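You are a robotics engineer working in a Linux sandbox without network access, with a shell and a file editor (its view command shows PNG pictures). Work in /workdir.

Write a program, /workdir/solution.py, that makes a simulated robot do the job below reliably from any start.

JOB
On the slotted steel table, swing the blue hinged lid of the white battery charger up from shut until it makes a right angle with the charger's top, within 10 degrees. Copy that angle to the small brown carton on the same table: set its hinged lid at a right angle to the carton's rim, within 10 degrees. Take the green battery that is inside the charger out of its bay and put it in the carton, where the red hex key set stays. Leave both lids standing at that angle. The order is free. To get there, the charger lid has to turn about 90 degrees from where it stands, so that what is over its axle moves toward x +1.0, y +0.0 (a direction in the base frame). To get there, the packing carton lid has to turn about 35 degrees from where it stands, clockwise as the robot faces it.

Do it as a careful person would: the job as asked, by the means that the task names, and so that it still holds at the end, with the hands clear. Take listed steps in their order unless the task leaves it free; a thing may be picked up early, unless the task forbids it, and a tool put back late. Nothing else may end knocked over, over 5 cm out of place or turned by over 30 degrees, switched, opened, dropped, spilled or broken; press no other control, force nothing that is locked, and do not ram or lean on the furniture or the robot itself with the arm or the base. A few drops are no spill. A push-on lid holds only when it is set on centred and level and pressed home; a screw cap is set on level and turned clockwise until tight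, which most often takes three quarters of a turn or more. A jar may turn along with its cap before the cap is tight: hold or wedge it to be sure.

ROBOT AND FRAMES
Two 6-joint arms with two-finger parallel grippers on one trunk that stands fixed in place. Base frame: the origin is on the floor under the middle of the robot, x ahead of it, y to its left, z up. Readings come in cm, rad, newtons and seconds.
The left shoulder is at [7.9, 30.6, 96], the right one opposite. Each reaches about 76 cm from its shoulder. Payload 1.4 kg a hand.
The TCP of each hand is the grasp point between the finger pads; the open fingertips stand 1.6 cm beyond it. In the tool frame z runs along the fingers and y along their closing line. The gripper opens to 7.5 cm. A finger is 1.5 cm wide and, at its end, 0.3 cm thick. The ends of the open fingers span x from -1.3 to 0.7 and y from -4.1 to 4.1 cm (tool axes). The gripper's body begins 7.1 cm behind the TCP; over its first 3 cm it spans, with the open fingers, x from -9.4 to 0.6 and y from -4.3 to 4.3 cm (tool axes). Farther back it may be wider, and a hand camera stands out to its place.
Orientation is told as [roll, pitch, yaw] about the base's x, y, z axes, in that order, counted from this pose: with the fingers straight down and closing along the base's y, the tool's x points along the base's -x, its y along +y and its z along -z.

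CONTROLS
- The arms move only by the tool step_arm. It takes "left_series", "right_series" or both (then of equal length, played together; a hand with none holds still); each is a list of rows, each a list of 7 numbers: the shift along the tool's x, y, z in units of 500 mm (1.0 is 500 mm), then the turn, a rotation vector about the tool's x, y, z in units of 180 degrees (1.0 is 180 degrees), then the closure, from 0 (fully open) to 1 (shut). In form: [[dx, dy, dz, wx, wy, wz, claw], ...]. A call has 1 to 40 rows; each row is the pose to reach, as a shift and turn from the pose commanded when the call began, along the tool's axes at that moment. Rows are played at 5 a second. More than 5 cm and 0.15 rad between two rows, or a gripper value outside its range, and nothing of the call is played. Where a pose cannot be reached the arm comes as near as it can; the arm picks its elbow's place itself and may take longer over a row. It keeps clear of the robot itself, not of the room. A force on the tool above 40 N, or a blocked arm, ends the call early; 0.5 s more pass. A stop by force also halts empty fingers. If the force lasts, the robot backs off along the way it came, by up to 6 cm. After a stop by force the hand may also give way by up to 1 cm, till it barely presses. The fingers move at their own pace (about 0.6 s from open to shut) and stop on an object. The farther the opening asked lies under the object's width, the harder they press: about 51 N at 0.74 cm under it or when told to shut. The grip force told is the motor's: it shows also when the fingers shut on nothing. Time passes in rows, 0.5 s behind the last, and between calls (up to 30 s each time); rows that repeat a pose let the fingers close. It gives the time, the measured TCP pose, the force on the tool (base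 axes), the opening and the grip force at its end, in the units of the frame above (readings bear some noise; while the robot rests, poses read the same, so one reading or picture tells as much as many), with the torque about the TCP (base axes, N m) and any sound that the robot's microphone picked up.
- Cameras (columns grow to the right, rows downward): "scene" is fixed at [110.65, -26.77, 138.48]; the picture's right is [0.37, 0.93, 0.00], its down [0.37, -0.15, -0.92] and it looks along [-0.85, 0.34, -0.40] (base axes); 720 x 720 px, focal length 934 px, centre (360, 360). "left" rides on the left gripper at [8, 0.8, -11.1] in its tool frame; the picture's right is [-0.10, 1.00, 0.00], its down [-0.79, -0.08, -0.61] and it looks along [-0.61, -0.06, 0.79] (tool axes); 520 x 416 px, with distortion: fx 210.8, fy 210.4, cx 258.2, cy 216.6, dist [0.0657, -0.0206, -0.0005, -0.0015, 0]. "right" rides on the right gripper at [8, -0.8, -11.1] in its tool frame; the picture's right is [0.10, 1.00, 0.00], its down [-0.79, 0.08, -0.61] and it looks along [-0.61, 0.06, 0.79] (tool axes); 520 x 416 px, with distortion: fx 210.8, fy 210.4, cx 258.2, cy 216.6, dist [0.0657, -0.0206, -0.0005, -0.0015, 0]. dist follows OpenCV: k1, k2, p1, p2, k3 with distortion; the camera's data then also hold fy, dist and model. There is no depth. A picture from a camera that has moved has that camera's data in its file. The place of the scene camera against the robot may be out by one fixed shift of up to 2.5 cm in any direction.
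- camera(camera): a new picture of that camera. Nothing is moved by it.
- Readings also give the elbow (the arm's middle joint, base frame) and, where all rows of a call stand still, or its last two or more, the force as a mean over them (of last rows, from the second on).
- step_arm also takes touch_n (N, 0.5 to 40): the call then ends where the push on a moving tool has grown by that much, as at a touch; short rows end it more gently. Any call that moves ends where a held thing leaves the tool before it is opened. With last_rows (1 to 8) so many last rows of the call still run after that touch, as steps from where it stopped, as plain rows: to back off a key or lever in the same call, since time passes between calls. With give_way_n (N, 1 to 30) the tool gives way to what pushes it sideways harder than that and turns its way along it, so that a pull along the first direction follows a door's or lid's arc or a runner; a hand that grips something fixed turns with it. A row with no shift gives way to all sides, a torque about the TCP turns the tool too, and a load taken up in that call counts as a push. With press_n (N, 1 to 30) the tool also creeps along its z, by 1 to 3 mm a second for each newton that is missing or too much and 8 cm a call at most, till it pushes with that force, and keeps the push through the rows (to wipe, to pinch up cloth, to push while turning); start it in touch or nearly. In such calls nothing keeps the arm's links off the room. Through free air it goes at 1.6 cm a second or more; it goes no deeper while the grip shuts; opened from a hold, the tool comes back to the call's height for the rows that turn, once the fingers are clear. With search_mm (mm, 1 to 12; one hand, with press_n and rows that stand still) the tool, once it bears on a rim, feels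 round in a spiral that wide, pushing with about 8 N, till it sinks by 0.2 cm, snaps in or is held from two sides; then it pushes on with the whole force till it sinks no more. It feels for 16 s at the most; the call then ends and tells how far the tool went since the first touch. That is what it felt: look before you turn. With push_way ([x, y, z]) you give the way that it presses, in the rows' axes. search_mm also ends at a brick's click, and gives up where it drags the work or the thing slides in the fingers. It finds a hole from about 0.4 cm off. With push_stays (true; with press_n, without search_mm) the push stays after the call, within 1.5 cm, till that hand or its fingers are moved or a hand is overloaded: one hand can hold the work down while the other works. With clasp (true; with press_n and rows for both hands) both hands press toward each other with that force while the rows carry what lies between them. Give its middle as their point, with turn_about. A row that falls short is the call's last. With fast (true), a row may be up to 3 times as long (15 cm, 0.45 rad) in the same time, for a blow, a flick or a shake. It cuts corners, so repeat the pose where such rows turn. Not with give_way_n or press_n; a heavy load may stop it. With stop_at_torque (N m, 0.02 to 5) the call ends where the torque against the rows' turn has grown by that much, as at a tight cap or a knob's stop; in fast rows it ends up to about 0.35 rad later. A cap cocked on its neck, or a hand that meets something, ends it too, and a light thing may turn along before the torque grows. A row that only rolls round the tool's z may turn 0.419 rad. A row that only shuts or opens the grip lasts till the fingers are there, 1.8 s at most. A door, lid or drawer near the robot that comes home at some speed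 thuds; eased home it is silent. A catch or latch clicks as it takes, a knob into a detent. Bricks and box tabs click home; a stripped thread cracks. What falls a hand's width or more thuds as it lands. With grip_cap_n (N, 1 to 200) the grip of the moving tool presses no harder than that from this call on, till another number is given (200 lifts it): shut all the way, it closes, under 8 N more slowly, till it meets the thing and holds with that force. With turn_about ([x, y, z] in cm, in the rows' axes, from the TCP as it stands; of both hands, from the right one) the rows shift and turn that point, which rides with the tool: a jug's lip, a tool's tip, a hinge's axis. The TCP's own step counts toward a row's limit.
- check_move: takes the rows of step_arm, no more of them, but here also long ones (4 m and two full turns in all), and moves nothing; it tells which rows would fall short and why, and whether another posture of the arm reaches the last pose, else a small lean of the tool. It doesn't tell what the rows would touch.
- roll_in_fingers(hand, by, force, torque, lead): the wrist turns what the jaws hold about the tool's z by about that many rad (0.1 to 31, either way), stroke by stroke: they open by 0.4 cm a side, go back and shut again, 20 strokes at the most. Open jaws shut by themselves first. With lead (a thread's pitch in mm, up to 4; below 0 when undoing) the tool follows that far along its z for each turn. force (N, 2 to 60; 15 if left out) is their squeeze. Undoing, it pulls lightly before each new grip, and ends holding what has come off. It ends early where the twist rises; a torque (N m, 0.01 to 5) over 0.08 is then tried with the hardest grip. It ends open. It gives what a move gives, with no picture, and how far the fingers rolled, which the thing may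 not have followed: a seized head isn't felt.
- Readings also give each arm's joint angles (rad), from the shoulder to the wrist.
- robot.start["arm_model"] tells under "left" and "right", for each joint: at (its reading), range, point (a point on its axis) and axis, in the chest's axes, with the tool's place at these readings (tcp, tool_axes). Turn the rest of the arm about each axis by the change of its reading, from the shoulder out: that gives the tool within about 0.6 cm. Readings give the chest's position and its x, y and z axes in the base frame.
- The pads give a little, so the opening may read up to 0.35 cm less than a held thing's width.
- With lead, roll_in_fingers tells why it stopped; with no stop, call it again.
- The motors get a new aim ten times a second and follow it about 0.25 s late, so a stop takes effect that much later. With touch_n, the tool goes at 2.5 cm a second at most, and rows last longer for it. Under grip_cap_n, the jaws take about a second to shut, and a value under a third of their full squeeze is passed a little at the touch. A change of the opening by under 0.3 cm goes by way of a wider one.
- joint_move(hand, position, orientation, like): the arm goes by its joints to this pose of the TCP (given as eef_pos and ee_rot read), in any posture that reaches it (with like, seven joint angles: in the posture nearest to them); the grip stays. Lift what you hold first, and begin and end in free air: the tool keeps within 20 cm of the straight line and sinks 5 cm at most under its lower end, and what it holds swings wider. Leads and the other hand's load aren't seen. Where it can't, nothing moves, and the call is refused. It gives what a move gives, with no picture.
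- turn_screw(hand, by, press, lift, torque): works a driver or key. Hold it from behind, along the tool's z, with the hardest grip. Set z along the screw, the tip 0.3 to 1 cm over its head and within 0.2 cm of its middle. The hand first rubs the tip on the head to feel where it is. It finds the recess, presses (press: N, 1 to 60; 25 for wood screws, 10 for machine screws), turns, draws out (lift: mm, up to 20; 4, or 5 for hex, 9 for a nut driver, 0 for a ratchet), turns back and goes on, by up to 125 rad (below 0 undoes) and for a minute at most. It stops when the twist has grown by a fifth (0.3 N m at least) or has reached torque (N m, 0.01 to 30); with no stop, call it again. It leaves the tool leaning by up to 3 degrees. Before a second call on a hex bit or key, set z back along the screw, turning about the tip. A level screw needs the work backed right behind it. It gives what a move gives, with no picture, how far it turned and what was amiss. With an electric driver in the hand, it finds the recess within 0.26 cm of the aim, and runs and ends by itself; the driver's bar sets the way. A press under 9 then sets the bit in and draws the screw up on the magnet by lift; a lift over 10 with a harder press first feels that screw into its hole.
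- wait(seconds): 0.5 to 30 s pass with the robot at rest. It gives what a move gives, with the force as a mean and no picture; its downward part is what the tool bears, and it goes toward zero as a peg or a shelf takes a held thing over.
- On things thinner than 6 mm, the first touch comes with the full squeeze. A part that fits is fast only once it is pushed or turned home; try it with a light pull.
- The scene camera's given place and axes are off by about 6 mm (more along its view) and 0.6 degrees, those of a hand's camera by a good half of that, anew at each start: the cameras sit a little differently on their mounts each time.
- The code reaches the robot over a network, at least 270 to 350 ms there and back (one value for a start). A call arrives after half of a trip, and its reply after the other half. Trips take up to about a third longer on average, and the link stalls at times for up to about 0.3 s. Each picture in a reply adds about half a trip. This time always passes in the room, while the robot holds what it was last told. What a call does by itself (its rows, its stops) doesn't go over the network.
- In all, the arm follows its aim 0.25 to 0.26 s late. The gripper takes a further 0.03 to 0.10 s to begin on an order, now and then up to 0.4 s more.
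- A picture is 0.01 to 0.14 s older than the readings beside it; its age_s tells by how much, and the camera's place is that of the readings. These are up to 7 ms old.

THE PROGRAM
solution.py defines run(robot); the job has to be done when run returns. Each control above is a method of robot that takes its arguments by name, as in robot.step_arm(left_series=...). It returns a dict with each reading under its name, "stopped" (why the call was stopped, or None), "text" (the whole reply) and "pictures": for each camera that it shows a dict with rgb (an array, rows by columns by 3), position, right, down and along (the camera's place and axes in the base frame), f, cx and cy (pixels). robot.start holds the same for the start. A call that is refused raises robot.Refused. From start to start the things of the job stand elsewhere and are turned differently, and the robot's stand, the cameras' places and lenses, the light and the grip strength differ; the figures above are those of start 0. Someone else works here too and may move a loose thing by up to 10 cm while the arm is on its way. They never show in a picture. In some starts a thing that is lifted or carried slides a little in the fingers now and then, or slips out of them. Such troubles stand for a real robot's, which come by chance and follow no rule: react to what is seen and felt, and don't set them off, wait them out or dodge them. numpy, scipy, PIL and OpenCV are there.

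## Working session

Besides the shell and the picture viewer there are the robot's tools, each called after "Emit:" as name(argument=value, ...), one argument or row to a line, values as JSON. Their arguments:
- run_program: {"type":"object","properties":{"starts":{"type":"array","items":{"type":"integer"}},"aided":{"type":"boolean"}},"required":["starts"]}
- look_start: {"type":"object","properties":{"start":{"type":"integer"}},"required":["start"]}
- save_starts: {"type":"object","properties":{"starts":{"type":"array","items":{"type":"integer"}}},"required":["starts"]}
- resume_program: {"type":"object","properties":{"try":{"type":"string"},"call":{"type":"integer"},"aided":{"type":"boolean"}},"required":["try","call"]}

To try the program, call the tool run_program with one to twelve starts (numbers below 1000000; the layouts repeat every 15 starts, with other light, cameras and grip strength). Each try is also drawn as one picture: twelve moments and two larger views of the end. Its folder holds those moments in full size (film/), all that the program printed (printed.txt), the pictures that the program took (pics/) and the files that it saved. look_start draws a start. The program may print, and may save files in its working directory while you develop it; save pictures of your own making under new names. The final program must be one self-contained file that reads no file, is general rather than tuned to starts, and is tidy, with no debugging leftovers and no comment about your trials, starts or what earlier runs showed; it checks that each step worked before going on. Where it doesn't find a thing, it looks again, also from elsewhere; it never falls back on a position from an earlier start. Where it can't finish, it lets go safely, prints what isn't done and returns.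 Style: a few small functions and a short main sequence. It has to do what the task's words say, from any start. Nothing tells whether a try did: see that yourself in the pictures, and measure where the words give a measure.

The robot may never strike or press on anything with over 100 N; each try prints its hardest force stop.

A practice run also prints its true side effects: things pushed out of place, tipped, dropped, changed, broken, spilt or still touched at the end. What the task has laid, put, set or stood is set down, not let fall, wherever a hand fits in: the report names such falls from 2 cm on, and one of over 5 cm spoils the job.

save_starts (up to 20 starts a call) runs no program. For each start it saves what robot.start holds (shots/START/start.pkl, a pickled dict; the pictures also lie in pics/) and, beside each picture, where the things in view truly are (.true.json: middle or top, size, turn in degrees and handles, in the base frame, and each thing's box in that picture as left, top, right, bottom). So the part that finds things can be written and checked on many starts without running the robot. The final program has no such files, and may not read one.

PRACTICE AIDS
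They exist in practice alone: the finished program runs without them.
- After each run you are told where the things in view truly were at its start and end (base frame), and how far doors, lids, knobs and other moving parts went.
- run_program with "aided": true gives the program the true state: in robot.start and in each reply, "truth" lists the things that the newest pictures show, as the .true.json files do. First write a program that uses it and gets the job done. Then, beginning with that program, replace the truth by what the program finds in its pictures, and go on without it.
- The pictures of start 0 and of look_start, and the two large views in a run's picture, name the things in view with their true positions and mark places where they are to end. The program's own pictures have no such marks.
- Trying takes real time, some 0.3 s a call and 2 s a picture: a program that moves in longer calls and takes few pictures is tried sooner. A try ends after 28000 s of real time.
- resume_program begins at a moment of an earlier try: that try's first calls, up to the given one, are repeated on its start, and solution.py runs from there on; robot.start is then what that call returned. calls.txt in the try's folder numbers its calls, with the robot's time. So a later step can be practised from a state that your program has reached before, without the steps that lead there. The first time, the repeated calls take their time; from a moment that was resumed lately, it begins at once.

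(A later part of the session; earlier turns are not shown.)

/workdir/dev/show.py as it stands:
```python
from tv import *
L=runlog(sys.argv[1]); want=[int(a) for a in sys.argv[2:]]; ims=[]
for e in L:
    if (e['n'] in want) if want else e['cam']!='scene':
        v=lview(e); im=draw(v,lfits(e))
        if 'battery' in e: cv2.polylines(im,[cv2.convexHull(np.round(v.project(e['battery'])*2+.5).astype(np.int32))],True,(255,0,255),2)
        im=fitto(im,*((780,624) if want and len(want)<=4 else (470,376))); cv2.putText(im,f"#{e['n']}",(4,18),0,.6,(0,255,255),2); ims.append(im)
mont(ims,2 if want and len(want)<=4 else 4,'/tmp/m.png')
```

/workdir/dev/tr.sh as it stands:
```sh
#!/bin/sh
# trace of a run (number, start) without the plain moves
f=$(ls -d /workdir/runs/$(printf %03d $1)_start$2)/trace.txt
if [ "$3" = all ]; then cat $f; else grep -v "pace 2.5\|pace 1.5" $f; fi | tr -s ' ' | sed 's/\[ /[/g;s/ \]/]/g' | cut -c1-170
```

```bash
cd /workdir/dev; ./tr.sh 14 120 all
```

```text
#1 scene charger [59.57 -17.68 91.7] yaw 0.1 angle 0.8 merit 44 | true [60. -17. 91.7] yaw 0.0 angle 0.1
#1 scene carton [44.58 18.73 91.33] yaw 119.7 angle 124.4 merit 182 | true [45.1 19.3 91.1] yaw 120.0 angle 125.0 keys [1.5 5.4]
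 chose right ((7.55, 8.0), 0.16, 6.0, 0.0, 0, 0, 46, 10)
#2 grip right (6.0,) -> 6.02 0.1
#3 t=14.8 move right pace 2.5 to [48.76 -17.69 102.64] err [-0.08 -0.05 -0.03] F [2.6, 1.1, -0.1] open 6.02
#4 t=14.8 look right at [48.21 -18.18 102.04] lean [-0.22 1.36 -1.49] sag [-0.47 -0.45 -0.57]
#4 right charger [59.64 -17.07 91.67] yaw 0.1 angle -0.9 merit 69 | true [60. -17. 91.7] yaw 0.0 angle 0.1
#5 t=18.8 move right pace 2.5 to [46.69 -17.09 94.34] err [0.19 0.01 0.22] F [2.2, 0.3, 1.7] open 6.02
#6 t=18.8 look right at [46.86 -16.94 94.57] lean [0.04 1.41 -1.26] sag [-0.37 -0.41 -0.67]
#6 right charger [59.66 -17.13 91.59] yaw 0.0 angle 0.0 merit 59 | true [60. -17. 91.7] yaw 0.0 angle 0.1
#7 t=22.3 move right pace 1.0 to [51.06 -17.13 91.93] err [0.01 0.09 0.12] F [-4.5, -1.1, 0.4] open 6.02
#8 t=23.6 move right pace 1.0 to [51.06 -17.13 91.93] err [-0.07 -0.12 -0.12] F [-3.4, -0.7, -0.3] open 6.02
#9 t=24.8 move right pace 1.0 to [51.06 -17.13 91.93] err [0.01 -0. -0.02] F [-1.6, -0.1, -0.7] open 6.02
#10 grip right (0.0, 2) -> 3.59 6.6
#11 t=34.6 move right pace 0.6 to [58.84 -17.13 100.03] err [-0.4 -0.15 -0.11] F [-6.5, -1.6, -1.5] open 3.63
#12 right charger [59.26 -17.27 91.74] yaw -0.1 angle 86.0 merit 58 | true [59.9 -17. 91.8] yaw 0.0 angle 85.1
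#13 scene charger [58.96 -17.77 91.7] yaw -0.1 angle 85.3 merit 56 | true [59.9 -17. 91.7] yaw 0.0 angle 85.2
#14 t=40.5 move right pace 0.6 to [59.51 -17.13 100.] err [-0.36 -0.23 -0.07] F [-8.0, -1.2, -2.1] open 3.59
#15 right charger [59.35 -17.35 91.74] yaw -0.1 angle 90.3 merit 51 | true [59.9 -17. 91.7] yaw 0.0 angle 90.1
#16 scene charger [58.97 -17.77 91.72] yaw -0.1 angle 90.5 merit 53 | true [59.9 -17. 91.7] yaw 0.0 angle 90.1
#17 grip right (6.0,) -> 5.99 0.1
#18 t=49.2 move right pace 1.5 to [55.62 -17.24 103.56] err [-0.13 0.11 -0.42] F [4.9, 0.3, 0.5] open 5.99
#19 t=51.5 move right pace 2.5 to [48.15 -17.74 102.65] err [-0.08 0.01 0.19] F [6.4, 2.3, 3.8] open 5.99
#20 t=51.5 look right at [48.1 -17.85 102.92] lean [-0.29 1.31 -1.3] sag [-0.44 -0.43 -0.49]
#20 right charger [59.48 -17.18 91.78] yaw -0.0 angle 88.7 merit 50 | true [59.9 -17. 91.7] yaw 0.0 angle 90.2
#21 t=51.5 look right at [48.1 -17.85 102.93] lean [-0.3 1.32 -1.28] sag [-0.45 -0.43 -0.49]
#21 right battery [55.48 -14.19 88.78] standing charger [59.49 -17.18 91.78] 88.7 | true [([55.9, -14.0, 88.7], -90.0, 0), ([74.5, 14.9, 87.9], -65.0, 0)]
 chose right (0, 55, (-0.6, 0, 1.8))
#22 grip right (4.6,) -> 4.58 0.0
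#23 t=59.9 move right pace 2.5 to [50.78 -14.19 93.45] err [-0.12 -0. -0.04] F [0.0, -0.9, 2.5] open 4.58
#24 t=59.9 look right at [50.66 -14.2 93.33] lean [-0.16 1.32 -1.42] sag [-0.39 -0.48 -0.62]
#24 right battery [55.54 -14.18 88.74] standing charger [59.54 -17.18 91.73] 88.6 | true [([55.9, -14.0, 88.7], -90.0, 0), ([74.5, 14.9, 87.9], -65.0, 0)]
#25 t=63.5 move right pace 1.0 to [54.94 -14.18 90.54] err [-0.03 -0.04 -0.15] F [-4.1, -1.2, 0.7] open 4.58
#26 t=64.8 move right pace 1.0 to [54.94 -14.18 90.54] err [0.04 -0.03 -0.02] F [4.4, 2.8, -0.8] open 4.58
#27 grip right (0, 30) -> 2.49 29.1
#28 t=70.0 move right pace 0.7 to [55.05 -14.24 94.06] err [-0.19 -0.05 -0.47] F [0.4, -0.3, -2.9] open 2.49
#29 t=71.6 move right pace 1.5 to [51.76 -14.26 96.34] err [-0.03 0. -0.14] F [4.1, 1.3, -1.0] open 2.49
#30 scene charger [58.98 -17.77 91.74] yaw -0.0 angle 90.0 merit 60 | true [59.9 -17. 91.7] yaw 0.0 angle 90.1
#30 scene carton [44.58 18.74 91.33] yaw 119.7 angle 124.4 merit 179 | true [45.1 19.3 91.1] yaw 120.0 angle 125.0 keys [1.5 5.4]
stow_battery: there is no room or reach for the hand
#31 grip right (0, 30) -> 2.49 29.1
#32 t=84.9 move left pace 2.5 to [32. 35.99 103.] err [-0.14 -0.03 0.2] F [0.4, -1.2, -2.5] open 7.5
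#33 grip left (7.5,) -> 7.5 0.1
#34 scene charger [58.97 -17.78 91.73] yaw -0.0 angle 90.0 merit 59 | true [59.9 -17. 91.7] yaw 0.0 angle 90.1
#34 scene carton [44.59 18.74 91.33] yaw 119.7 angle 124.5 merit 178 | true [45.1 19.3 91.1] yaw 120.0 angle 125.0 keys [1.5 5.4]
 chose right (7, 0, (-4, np.float64(14.0), -6.7))
#35 t=94.2 move right pace 2.5 to [54.78 -3.94 97.63] err [-0.1 0.05 -0.19] F [-6.0, -3.2, -2.1] open 2.49
#36 t=94.2 look right at [54.61 -4.15 97.47] lean [-0.7 1.62 -1.76] sag [-0.34 -0.65 -0.52]
#36 right charger [59.53 -17.47 91.81] yaw -0.1 angle 90.0 merit 76 | true [59.9 -17. 91.7] yaw 0.0 angle 90.1
#37 t=99.4 move right pace 1.0 to [55.35 -3.63 90.52] err [-0.26 -0.12 -0.26] F [-0.7, -0.6, 1.5] open 2.49
#38 t=101.1 move right pace 0.3 to [55.35 -3.63 89.57] err [-0.03 0.09 0.15] F [1.9, 2.5, 2.1] open 2.49
#39 grip right (4.29,) -> 4.29 0.0
#40 t=106.1 move right pace 1.2 to [55.35 -3.63 97.22] err [0.28 0.13 0.47] F [0.2, 0.0, -3.2] open 4.29
#41 t=111.2 move right pace 2.5 to [32. -36.01 103.] err [0.11 -0.13 0.28] F [0.1, 0.6, -1.9] open 4.29
#42 grip right (7.5,) -> 7.5 0.2
#43 t=113.7 look right at [31.98 -35.56 103.38] lean [0.61 1.94 -1.33] sag [-0.75 0.1 -0.32]
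#43 right battery [55.6 -4.14 86.4] lying -40 charger [59.53 -17.47 91.81] 90.0 | true [([55.6, -3.4, 87.5], -59.0, 0)]
 chose right (90, 45, (0, 0, 0.6))
#44 grip right (7.0,) -> 6.98 0.0
#45 t=137.8 move right pace 2.5 to [53.32 -6.85 90.54] err [-0.28 0.36 0.18] F [-5.2, -0.6, -0.6] open 6.98
#46 t=137.8 look right at [53.04 -7.04 90.54] lean [-0.88 2.03 -1.56] sag [-0.42 -0.56 -0.5]
#46 right battery [55.3 -3.76 87.6] standing charger [59.72 -17.3 91.67] 91.3 | true [([55.6, -3.4, 87.5], -59.0, 0), ([74.5, 14.9, 87.9], -65.0, 0)]
#47 t=158.9 move right pace 2.5 to [55.3 -7.3 91.74] err [-0.12 1.51 1.13] F [3.6, 5.1, 3.2] open 6.98
#48 t=158.9 look right at [54.85 -5.98 92.77] lean [-1.49 2.36 -0.74] sag [-0.61 -0.5 -0.33]
#48 right battery [55.27 -4.03 87.6] standing charger [60.04 -17.57 91.66] 102.7 | true [([55.6, -3.4, 87.5], -59.0, 0), ([74.5, 14.9, 87.9], -65.0, 0)]
stow_battery: the battery does not rest as it seemed to
#49 t=169.9 move right pace 2.5 to [32. -36.01 103.] err [-0.38 -0.35 0.25] F [-0.3, 0.7, -1.5] open 6.98
#50 grip right (7.5,) -> 7.48 0.1
#51 t=172.2 look right at [31.66 -35.75 103.4] lean [0.28 2.16 -1.44] sag [-0.83 -0.05 -0.1]
#51 right battery [55.69 -3.3 86.4] lying 35 charger [60.04 -17.57 91.66] 102.7 | true [([55.6, -3.4, 87.5], -59.0, 0)]
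 chose right (0, 45, (0, 0, 0.6))
#52 grip right (7.0,) -> 6.99 0.1
#53 t=181.7 move right pace 2.5 to [52.79 -5.32 90.54] err [-0.02 0.03 -0.13] F [-5.0, -3.7, 1.1] open 6.99
#54 t=181.7 look right at [52.91 -5.7 90.08] lean [-0.7 1.87 -1.75] sag [-0.4 -0.6 -0.58]
#54 right battery [55.17 -3.53 87.6] standing charger [60.11 -17.07 91.69] 96.9 | true [([55.6, -3.4, 87.5], -59.0, 0), ([74.5, 14.9, 87.9], -65.0, 0)]
#55 t=187.7 move right pace 2.5 to [51.64 -3.53 91.74] err [0.1 -0.01 -0.04] F [-3.4, -3.4, -0.6] open 6.99
#56 t=187.7 look right at [52.05 -3.54 91.77] lean [-0.92 0.96 -1.43] sag [-0.32 -0.68 -0.49]
#56 right battery [55.18 -3.6 87.6] standing charger [59.8 -17.25 91.79] 102.5 | true [([55.6, -3.4, 87.5], -59.0, 0), ([74.5, 14.9, 87.9], -65.0, 0)]
stow_battery: the battery does not rest as it seemed to
#57 t=194.4 move right pace 2.5 to [32. -36.01 103.] err [-0.01 -0.26 -0.18] F [-2.4, 2.2, -2.0] open 6.99
#58 grip right (7.5,) -> 7.49 0.0
#59 t=196.8 look right at [31.63 -35.63 102.96] lean [0.58 1.86 -1.2] sag [-0.72 0.12 -0.29]
#59 right battery NOT SEEN | true [([55.6, -3.4, 87.5], -59.0, 0)]
#60 scene charger [59.29 -17.91 91.72] yaw -2.9 angle 104.0 merit 56 | true [60.3 -17.1 91.7] yaw -4.0 angle 105.0
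#60 scene carton [44.58 18.74 91.33] yaw 119.7 angle 124.5 merit 175 | true [45.1 19.3 91.1] yaw 120.0 angle 125.0 keys [1.5 5.4]
#60 scene battery [54.9 -4.08 87.6] standing charger [59.28 -17.92 91.71] 103.9 | true [([55.6, -3.4, 87.5], -59.0, 0)]
 chose left (-50, 35, (-0.6, 0, 1.8))
#61 grip left (4.6,) -> 4.62 0.1
#62 t=215.5 move left pace 2.5 to [52.67 -1.43 93.5] err [0.1 -0.01 0.36] F [-6.3, 4.6, -2.4] open 4.62
#63 t=215.5 look left at [53.12 -0.48 93.56] lean [2.68 -1.12 -0.62] sag [0.35 0.96 -0.29]
#63 left battery [55.8 -2.57 87.6] standing charger [59.28 -17.92 91.71] 103.9 | true [([55.6, -3.4, 87.5], -59.0, 0), ([74.5, 14.9, 87.9], -65.0, 0)]
#64 t=219.2 move left pace 1.0 to [55.41 -2.11 89.4] err [0.13 -0.19 0.42] F [-4.0, 1.6, -0.7] open 4.62
#65 t=220.4 move left pace 1.0 to [55.41 -2.11 89.4] err [-0.12 0.19 -0.58] F [-1.2, 0.7, 0.6] open 4.62
#66 t=221.7 move left pace 1.0 to [55.41 -2.11 89.4] err [-0.03 -0.03 -0.32] F [5.3, -2.3, -0.1] open 4.62
#67 grip left (0, 30) -> 2.51 29.7
#68 t=226.8 move left pace 0.7 to [55.42 -2.19 92.83] err [-0.08 0.08 -0.22] F [-7.4, 4.3, -2.1] open 2.51
#69 t=228.5 move left pace 1.5 to [53.94 -0.43 96.11] err [-0.07 -0.08 -0.4] F [1.0, -1.5, -1.6] open 2.51
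#70 scene charger [59.3 -17.92 91.71] yaw -3.4 angle 104.0 merit 58 | true [60.3 -17.1 91.7] yaw -4.0 angle 105.0
#70 scene carton [44.57 18.74 91.33] yaw 119.8 angle 124.5 merit 181 | true [45.1 19.3 91.1] yaw 120.0 angle 125.0 keys [1.5 5.4]
 chose left (0, 45, (-7, -7, -5.8))
#71 t=238.7 move left pace 2.5 to [53.68 15.84 97.86] err [-0.01 -0.04 -0.21] F [-4.0, 1.1, -2.1] open 2.5
#72 t=238.7 look left at [53.1 15.57 97.46] lean [2.4 0.55 -1.58] sag [-0.09 0.72 0.1]
#72 left carton [45.21 20.15 91.17] yaw 119.8 angle 124.3 merit 62 | true [45.1 19.3 91.1] yaw 120.0 angle 125.0 keys [-1.8 5.4]
#73 t=243.0 move left pace 2.5 to [54.33 17.26 97.71] err [-0.22 0.16 -0.33] F [5.4, -3.3, 1.4] open 2.5
#74 t=243.0 look left at [53.99 17.41 97.3] lean [2.35 0.84 -1.55] sag [-0.2 0.69 0.03]
#74 left carton [45.14 20.06 91.17] yaw 119.8 angle 124.4 merit 68 | true [45.1 19.3 91.1] yaw 120.0 angle 125.0 keys [-1.8 5.4]
#75 t=247.9 move left pace 1.0 to [54.26 17.18 90.51] err [-0.04 0.04 0.3] F [-0.2, -0.9, 0.9] open 2.5
#76 t=250.0 move left pace 0.3 to [54.26 17.18 89.56] err [0.13 0.05 0.73] F [2.1, -1.4, 4.3] open 2.5
#77 grip left (4.3,) -> 4.28 0.0
#78 t=255.1 move left pace 1.2 to [54.26 17.18 97.21] err [0.1 0.18 -0.02] F [-5.3, 2.4, -2.4] open 4.28
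#79 t=255.1 look left at [54.4 17.41 97.27] lean [2.35 0.66 -1.22] sag [-0.15 0.71 0.11]
#79 left battery [54.84 17.53 88.46] standing charger [59.3 -17.92 91.71] 104.0 | true [([55.0, 16.8, 87.8], 21.0, 0), ([74.5, 14.9, 87.9], -65.0, 0)]
#80 t=270.1 move left pace 2.5 to [32. 35.99 103.] err [0.15 -0.29 0.53] F [1.9, -0.1, 2.6] open 4.28
#81 grip left (7.5,) -> 7.5 0.0
#82 scene charger [59.29 -17.93 91.72] yaw -3.6 angle 104.0 merit 58 | true [60.3 -17.1 91.7] yaw -4.0 angle 105.0
#82 scene carton [44.62 18.74 91.34] yaw 119.7 angle 124.5 merit 179 | true [45.1 19.3 91.1] yaw 120.0 angle 125.0 keys [1.5 5.4]
 chose left ((7.5, 7.5), 0.6, 7.5, 3.0, 9.3, -90, 68, 5)
#83 grip left (7.5,) -> 7.5 0.1
#84 t=290.7 move left pace 2.5 to [31.2 11.24 101.39] err [0.01 -0.1 0.24] F [1.8, -3.0, 2.2] open 7.5
#85 t=290.7 look left at [31.64 11.27 101.53] lean [2.74 -0.58 -1.21] sag [0.34 0.66 0.05]
#85 left carton [45.42 19.77 91.13] yaw 119.6 angle 124.3 merit 121 | true [45.1 19.3 91.1] yaw 120.0 angle 125.0 keys [0.9 5.7]
#86 t=294.8 move left pace 2.5 to [29.92 16.73 99.07] err [-0.03 0.12 0.02] F [0.7, -2.1, 1.3] open 7.5
#87 t=294.8 look left at [29.89 16.84 99.3] lean [2.45 -0.63 -1.05] sag [0.25 0.17 0.29]
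#87 left carton [45.43 19.04 91.17] yaw 119.4 angle 125.2 merit 129 | true [45.1 19.3 91.1] yaw 120.0 angle 125.0 keys [0.9 5.7]
#88 t=298.6 move left pace 1.0 to [34.22 17.83 97.27] err [0.03 0.09 -0.13] F [-1.2, -1.1, 1.2] open 7.5
#89 t=299.9 move left pace 1.0 to [34.22 17.83 97.27] err [0. 0.03 -0.04] F [1.8, -2.0, 0.4] open 7.5
#90 grip left (3.0, 2) -> 3.0 0.1
#91 t=310.3 move left pace 0.6 to [36.34 14.07 98.72] err [0. 0.12 -0.07] F [0.3, 3.2, -0.5] open 3.0
#92 left carton [46.07 19.76 91.12] yaw 119.7 angle 97.6 merit 139 | true [45.1 19.3 91.1] yaw 120.0 angle 97.4 keys [0.9 5.7]
#93 scene carton [44.5 18.75 91.19] yaw 119.7 angle 96.8 merit 165 | true [45.1 19.3 91.1] yaw 120.0 angle 97.4 keys [1.5 5.4]
#94 t=316.5 move left pace 0.6 to [36.77 13.3 98.68] err [-0.02 -0.01 -0.11] F [-0.4, 3.8, 0.1] open 3.0
#95 left carton [45.45 19.39 91.13] yaw 119.7 angle 91.2 merit 127 | true [45.1 19.3 91.1] yaw 120.0 angle 91.0 keys [1.5 5.4]
#96 scene carton [44.5 18.75 91.19] yaw 119.7 angle 90.3 merit 159 | true [45.1 19.3 91.1] yaw 120.0 angle 91.0 keys [1.5 5.4]
#97 grip left (7.5,) -> 7.51 0.0
#98 t=324.8 move left pace 1.5 to [32.78 10.93 100.48] err [-0.05 0.1 -0.12] F [-0.2, 4.0, -0.4] open 7.51
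#99 t=327.7 move left pace 2.5 to [31.09 11.29 101.26] err [0.11 -0.12 -0.11] F [-0.7, -0.9, -2.5] open 7.51
#100 t=327.7 look left at [31.26 11.07 101.02] lean [2.48 -0.64 -1.57] sag [0.41 0.5 0.1]
#100 left carton [45.69 19.75 91.14] yaw 119.1 angle 90.5 merit 129 | true [45.1 19.3 91.1] yaw 120.0 angle 90.9 keys [0.9 5.7]
#101 t=333.8 move left pace 2.5 to [32. 35.99 103.] err [0.07 -0.06 0.11] F [-2.3, -2.0, -2.7] open 7.51
#102 grip left (7.5,) -> 7.51 0.0
#103 scene charger [59.3 -17.93 91.72] yaw -3.7 angle 103.9 merit 58 | true [60.3 -17.1 91.7] yaw -4.0 angle 105.0
#104 scene charger [59.3 -17.92 91.72] yaw -3.8 angle 103.9 merit 58 | true [60.3 -17.1 91.7] yaw -4.0 angle 105.0
#104 scene carton [44.52 18.75 91.2] yaw 119.6 angle 90.5 merit 172 | true [45.1 19.3 91.1] yaw 120.0 angle 90.9 keys [1.5 5.4]
 chose right ((7.55, 8.0), 0.16, 6.0, 0.0, 0, 0, 50, 10)
#105 grip right (6.0,) -> 6.01 0.1
#106 t=347.0 move right pace 2.5 to [48.47 -17.2 102.59] err [-0.01 -0.01 0.17] F [-3.7, -2.4, -2.2] open 6.01
#107 t=347.0 look right at [48.67 -17.55 102.96] lean [-0.24 1.22 -1.43] sag [-0.43 -0.46 -0.42]
#107 right charger [59.84 -17.26 91.78] yaw -3.7 angle 103.7 merit 68 | true [60.3 -17.1 91.7] yaw -4.0 angle 105.0
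#108 t=351.1 move right pace 2.5 to [57.21 -17.08 103.28] err [0.07 0.15 0.07] F [-6.6, -1.1, -2.7] open 6.01
#109 t=351.1 look right at [57.17 -16.79 103.27] lean [-0.08 1.57 -1.1] sag [-0.54 -0.32 -0.51]
#109 right charger [59.71 -17.39 91.82] yaw -3.7 angle 103.6 merit 60 | true [60.3 -17.1 91.7] yaw -4.0 angle 105.0
#110 t=355.3 move right pace 1.0 to [60.76 -17.46 99.97] err [-0.12 -0.05 0.11] F [-6.0, -0.3, -1.4] open 6.01
#111 t=356.6 move right pace 1.0 to [60.76 -17.46 99.97] err [0.19 0.01 0.23] F [-2.5, -0.2, 0.2] open 6.01
#112 t=357.9 move right pace 1.0 to [60.76 -17.46 99.97] err [0.07 0.05 -0.03] F [-1.9, -0.5, -0.3] open 6.01
#113 grip right (0.0, 2) -> 3.62 6.0
#114 t=364.5 move right pace 0.6 to [58.87 -17.34 100.19] err [0.36 0.16 -0.31] F [6.3, 0.7, 1.2] open 3.62
#115 right charger [59.62 -17.27 91.8] yaw -3.7 angle 92.8 merit 52 | true [60.3 -17.1 91.7] yaw -4.0 angle 93.3
#116 scene charger [59.31 -17.88 91.72] yaw -3.7 angle 93.1 merit 52 | true [60.3 -17.1 91.7] yaw -4.0 angle 93.2
#117 t=371.2 move right pace 0.6 to [58.44 -17.31 100.16] err [0.29 0.14 -0.31] F [5.6, 1.2, 2.9] open 3.59
#118 right charger [59.54 -17.25 91.75] yaw -3.8 angle 89.8 merit 50 | true [60.3 -17.1 91.7] yaw -4.0 angle 89.8
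#119 scene charger [59.34 -17.89 91.72] yaw -3.8 angle 89.5 merit 55 | true [60.3 -17.1 91.7] yaw -4.0 angle 89.7
#120 grip right (6.0,) -> 6.01 0.1
#121 t=379.8 move right pace 1.5 to [54.88 -16.99 102.98] err [-0.01 0.04 -0.86] F [4.5, 1.9, 1.2] open 6.01
#122 t=382.0 move right pace 2.5 to [48.51 -17.17 102.59] err [-0.22 -0.14 -0.13] F [2.5, 0.4, 0.1] open 6.01
#123 t=382.0 look right at [48.38 -17.42 102.49] lean [-0.23 1.3 -1.35] sag [-0.46 -0.42 -0.46]
#123 right charger [59.82 -17.22 91.73] yaw -3.7 angle 86.6 merit 51 | true [60.3 -17.1 91.7] yaw -4.0 angle 88.0
#124 t=387.3 move right pace 2.5 to [32. -36.01 103.] err [-0.09 -0.11 0.05] F [0.2, 1.3, -1.7] open 6.01
#125 grip right (7.5,) -> 7.5 0.0
#126 scene carton [44.5 18.75 91.2] yaw 119.7 angle 90.4 merit 171 | true [45.1 19.3 91.1] yaw 120.0 angle 90.9 keys [1.5 5.4]
Done: standing the charger's lid upright
Done: standing the carton's lid upright
Done: putting the battery in the carton
Done: clearing the hands
```

```bash
cd /workdir/dev; ./tr.sh 14 122 | grep -v "pace 1.0" | cut -c1-150
```

```text
#1 scene charger [58.9 -16.57 91.71] yaw 0.0 angle 0.6 merit 54 | true [60. -17. 91.7] yaw 0.0 angle 0.1
#1 scene carton [48.66 25.31 91.19] yaw 94.5 angle 124.3 merit 180 | true [50. 24.7 91.1] yaw 94.0 angle 125.0 keys [1.5 5.4]
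 chose right ((7.55, 8.0), 0.16, 6.0, 0.0, 0, 0, 46, 10)
#2 grip right (6.0,) -> 6.01 0.1
#4 t=14.2 look right at [46.63 -17.51 101.86] lean [-2.49 4.51 -0.18] sag [-1.56 -0.91 -1.61]
#4 right charger [57.96 -16.99 91.69] yaw 0.1 angle -1.1 merit 64 | true [60. -17. 91.7] yaw 0.0 angle 0.1
#6 t=17.5 look right at [47.11 -17.07 102.66] lean [-2.64 4.58 -0.1] sag [-1.52 -0.9 -1.68]
#6 right charger [57.92 -16.98 91.71] yaw 0.1 angle -0.8 merit 70 | true [60. -17. 91.7] yaw 0.0 angle 0.1
#8 t=21.5 look right at [45.01 -16.96 94.55] lean [-3.04 4.51 -0.42] sag [-1.15 -0.92 -2.05]
#8 right charger [57.94 -16.94 91.33] yaw 0.5 angle 2.3 merit 53 | true [60. -17. 91.7] yaw 0.0 angle 0.1
#11 grip right (0.0, 2) -> 3.6 5.2
#12 t=35.8 move right pace 0.6 to [57.12 -16.93 99.77] err [-0.23 -0.47 0.1] F [-8.5, -2.6, -3.6] open 3.58
#13 right charger [57.78 -17.35 91.73] yaw 0.3 angle 86.9 merit 48 | true [60. -17. 91.7] yaw -1.0 angle 86.8
#14 scene charger [58.29 -16.58 91.74] yaw 0.0 angle 89.0 merit 71 | true [60. -17. 91.7] yaw -1.0 angle 86.8
#15 grip right (6.0,) -> 6.01 0.0
#18 t=46.1 look right at [47.3 -16.64 102.6] lean [-2.55 4.55 -0.27] sag [-1.51 -0.92 -1.69]
#18 right charger [57.79 -16.88 91.73] yaw -0.1 angle 85.7 merit 52 | true [60. -17. 91.7] yaw -1.0 angle 87.0
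#19 t=46.1 look right at [47.32 -16.63 102.58] lean [-2.55 4.47 -0.22] sag [-1.48 -0.9 -1.72]
#19 right battery [53.86 -13.86 88.73] standing charger [57.85 -16.87 91.72] 85.3 | true [([56.0, -14.0, 88.7], -91.0, 0), ([74.5, 14.9, 87.9], -65.0,
 chose right (8, 55, (-0.6, 0, 1.8))
#20 grip right (4.6,) -> 4.62 0.1
#22 t=54.2 look right at [49.24 -14.57 93.75] lean [-2.73 4.55 -0.54] sag [-1.28 -0.95 -1.96]
#22 right battery [53.85 -14. 88.73] standing charger [57.84 -17.03 91.72] 86.6 | true [([56.0, -14.0, 88.7], -91.0, 0), ([74.5, 14.9, 87.9], -65.0, 0
#24 grip right (0, 30) -> 2.49 28.0
#25 t=63.1 move right pace 0.7 to [53.49 -14.09 94.06] err [-0.18 -0.28 -0.61] F [0.7, 0.5, -3.2] open 2.49
#27 scene charger [58.31 -16.57 91.75] yaw -0.5 angle 88.9 merit 65 | true [60. -17. 91.7] yaw -1.0 angle 86.9
#27 scene carton [48.67 25.31 91.21] yaw 94.6 angle 124.4 merit 179 | true [50. 24.7 91.1] yaw 94.0 angle 125.0 keys [1.5 5.4]
 chose right (0, 15, (-7, -2, -5.8))
#29 t=79.8 look right at [51.16 18.01 98.48] lean [-2.73 4.55 -0.54] sag [-1.13 -0.86 -1.93]
#29 right carton NOT SEEN
#30 scene charger [58.32 -16.56 91.77] yaw -0.5 angle 88.9 merit 72 | true [60. -17. 91.7] yaw -1.0 angle 86.9
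#30 scene carton [48.67 25.32 91.2] yaw 94.5 angle 124.3 merit 165 | true [50. 24.7 91.1] yaw 94.0 angle 125.0 keys [1.2 5.4]
#32 t=95.4 look right at [50.86 18.1 97.48] lean [-2.73 4.55 -0.54] sag [-1.18 -0.88 -1.89]
#32 right carton NOT SEEN
#33 scene charger [58.32 -16.58 91.77] yaw -0.5 angle 89.0 merit 72 | true [60. -17. 91.7] yaw -1.0 angle 86.9
#33 scene carton [48.66 25.3 91.19] yaw 94.6 angle 124.4 merit 164 | true [50. 24.7 91.1] yaw 94.0 angle 125.0 keys [1.2 5.4]
#35 t=110.5 look right at [50.92 17.91 96.78] lean [-2.73 4.55 -0.54] sag [-1.2 -0.89 -1.86]
#35 right carton [46.75 41.9 91.1] yaw 91.5 angle 204.4 merit 39 | true [50. 24.7 91.1] yaw 94.0 angle 125.0 keys [1.5 7.8]
stow_battery: the right hand does not find the carton
#36 grip right (0, 30) -> 2.49 28.0
#38 grip left (7.5,) -> 7.52 0.1
#39 scene charger [58.32 -16.58 91.77] yaw -0.6 angle 88.9 merit 71 | true [60. -17. 91.7] yaw -1.0 angle 86.9
#39 scene carton [48.62 25.32 91.15] yaw 94.5 angle 124.4 merit 164 | true [50. 24.7 91.1] yaw 94.0 angle 125.0 keys [1.5 5.4]
 chose right (7, 0, (-4, np.float64(14.0), -6.7))
#41 t=132.1 look right at [54.08 -3.07 97.16] lean [-3.3 4.11 -0.14] sag [-1.32 -1.11 -1.87]
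#41 right charger [57.75 -17.44 91.79] yaw -0.6 angle 81.1 merit 65 | true [60. -17. 91.7] yaw -1.0 angle 86.9
#43 t=139.1 move right pace 0.3 to [53.8 -3.51 89.56] err [0.04 0. 0.04] F [0.2, 0.9, 2.6] open 2.49
#44 grip right (4.29,) -> 4.31 0.1
#45 t=144.0 move right pace 1.2 to [53.8 -3.51 97.21] err [0.5 0.14 0.92] F [1.3, 1.2, -1.1] open 4.31
#47 grip right (7.5,) -> 7.49 0.1
#48 t=152.0 look right at [31.73 -34.15 103.26] lean [1.37 5.31 0.11] sag [-2.16 0.57 -1.08]
#48 right battery [54.14 -3.02 87.6] standing charger [57.75 -17.44 91.79] 81.1 | true [([56.0, -3.3, 87.5], -71.0, 0)]
 chose left (-8, 35, (-0.6, 0, 1.8))
#49 grip left (4.6,) -> 4.57 0.0
#51 t=162.2 look left at [50.28 -1.06 93.43] lean [3.73 0.7 -0.34] sag [-0.28 1.39 -0.45]
#51 left battery [55.48 -2.52 87.6] standing charger [59.7 -16.81 91.54] 87.3 | true [([56.0, -3.3, 87.5], -71.0, 0), ([74.5, 14.9, 87.9], -65.0, 0)]
#53 t=165.5 look left at [52.1 -2.52 93.81] lean [3.84 0.81 -0.39] sag [-0.32 1.4 -0.68]
#53 left battery [55.67 -2.33 87.6] standing charger [59.85 -16.64 91.51] 87.4 | true [([56.0, -3.3, 87.5], -71.0, 0), ([74.5, 14.9, 87.9], -65.0, 0)]
#57 grip left (0, 30) -> 2.53 28.4
#58 t=177.1 move left pace 0.7 to [55.07 -2.2 92.37] err [-0.11 0.21 -0.39] F [-10.6, 7.1, -3.9] open 2.53
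#60 scene charger [58.33 -16.56 91.77] yaw -0.7 angle 88.4 merit 71 | true [60. -17. 91.7] yaw -1.0 angle 86.9
#60 scene carton [48.63 25.33 91.2] yaw 94.6 angle 124.3 merit 174 | true [50. 24.7 91.1] yaw 94.0 angle 125.0 keys [1.5 5.4]
 chose left (0, 15, (-7, -7, -5.8))
#62 t=187.0 look left at [54.91 18.55 97.08] lean [2.65 2.2 -0.47] sag [-0.86 0.95 -0.6]
#62 left carton [49.06 25.53 91.08] yaw 94.3 angle 124.6 merit 61 | true [50. 24.7 91.1] yaw 94.0 angle 125.0 keys [1.5 5.4]
#64 t=194.3 move left pace 0.3 to [55.95 19.11 88.99] err [-0.02 0.08 0.16] F [-1.2, -0.2, 2.0] open 2.53
#65 grip left (4.33,) -> 4.32 0.0
#66 t=199.2 move left pace 1.2 to [55.95 19.11 96.64] err [0.41 0.08 0.63] F [-5.6, 1.5, -1.9] open 4.32
#67 t=199.2 look left at [56.37 19.18 97.27] lean [2.6 2.15 -0.39] sag [-0.81 0.91 -0.64]
#67 left battery [56.54 19.17 87.78] standing charger [58.33 -16.56 91.77] 88.4 | true [([57.4, 18.2, 87.8], -61.0, 0), ([74.5, 14.9, 87.9], -65.0, 0)
#69 grip left (7.5,) -> 7.48 0.1
#70 scene charger [58.32 -16.58 91.76] yaw -0.7 angle 88.5 merit 72 | true [60. -17. 91.7] yaw -1.0 angle 86.9
#70 scene carton [48.65 25.29 91.19] yaw 94.5 angle 124.3 merit 180 | true [50. 24.7 91.1] yaw 94.0 angle 125.0 keys [1.5 5.4]
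 chose left ((7.5, 7.5), 0.6, 7.5, 3.5, 9.3, -75, 68, 10)
#71 grip left (7.5,) -> 7.48 0.0
#73 t=220.3 look left at [29.34 21.24 101.56] lean [3.58 0.68 -0.26] sag [-0.21 1.14 0.03]
#73 left carton [49.4 25.07 91.19] yaw 94.4 angle 124.3 merit 108 | true [50. 24.7 91.1] yaw 94.0 angle 125.0 keys [-2.4 5.7]
#75 t=224.6 look left at [33.81 27.24 99.21] lean [2.12 1.93 0.71] sag [-0.49 0.76 -0.93]
#75 left carton [49.71 25.24 91.03] yaw 94.3 angle 124.5 merit 115 | true [50. 24.7 91.1] yaw 94.0 angle 125.0 keys [-2.4 5.7]
#77 grip left (3.5, 2) -> 3.48 0.0
#78 t=238.6 move left pace 0.6 to [39.43 24.32 98.58] err [0.09 0.21 0.06] F [-2.1, 2.2, -1.4] open 3.48
#79 left carton [49.66 24.97 91.1] yaw 94.0 angle 97.3 merit 105 | true [50. 24.7 91.1] yaw 94.0 angle 97.9 keys [-1.2 5.7]
#80 scene carton [48.64 25.38 91.06] yaw 94.2 angle 97.3 merit 187 | true [50. 24.7 91.1] yaw 94.0 angle 97.8 keys [1.8 5.7]
#81 t=244.6 move left pace 0.6 to [39.5 23.36 98.52] err [0.3 0.18 0.17] F [-1.1, 2.4, -1.3] open 3.48
#82 left carton [49.74 25.15 91.02] yaw 94.3 angle 90.5 merit 94 | true [50. 24.7 91.1] yaw 94.0 angle 91.4 keys [-1.2 5.4]
#83 scene carton [48.64 25.38 91.07] yaw 94.3 angle 90.8 merit 188 | true [50. 24.7 91.1] yaw 94.0 angle 91.4 keys [1.8 5.7]
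#84 grip left (7.5,) -> 7.52 0.0
#87 t=255.1 look left at [29.33 21.5 101.6] lean [3.57 0.61 -0.39] sag [-0.17 1.09 -0.14]
#87 left carton [49.53 25.03 91.1] yaw 94.3 angle 91.1 merit 120 | true [50. 24.7 91.1] yaw 94.0 angle 91.3 keys [-2.1 6.]
#89 grip left (7.5,) -> 7.52 0.1
#90 scene charger [58.32 -16.57 91.76] yaw -0.7 angle 88.6 merit 73 | true [60. -17. 91.7] yaw -1.0 angle 86.9
#91 scene carton [48.62 25.38 91.04] yaw 94.3 angle 90.8 merit 188 | true [50. 24.7 91.1] yaw 94.0 angle 91.3 keys [1.8 5.7]
Done: standing the charger's lid upright
Done: standing the carton's lid upright
Done: putting the battery in the carton
Done: clearing the hands
```

```bash
cd /workdir/dev; python3 show.py 14:122 29 35 62 79; cp /tmp/m.png /tmp/m1.png; python3 show.py 14:120 43 46 51 59
```

```text
(no output)
```

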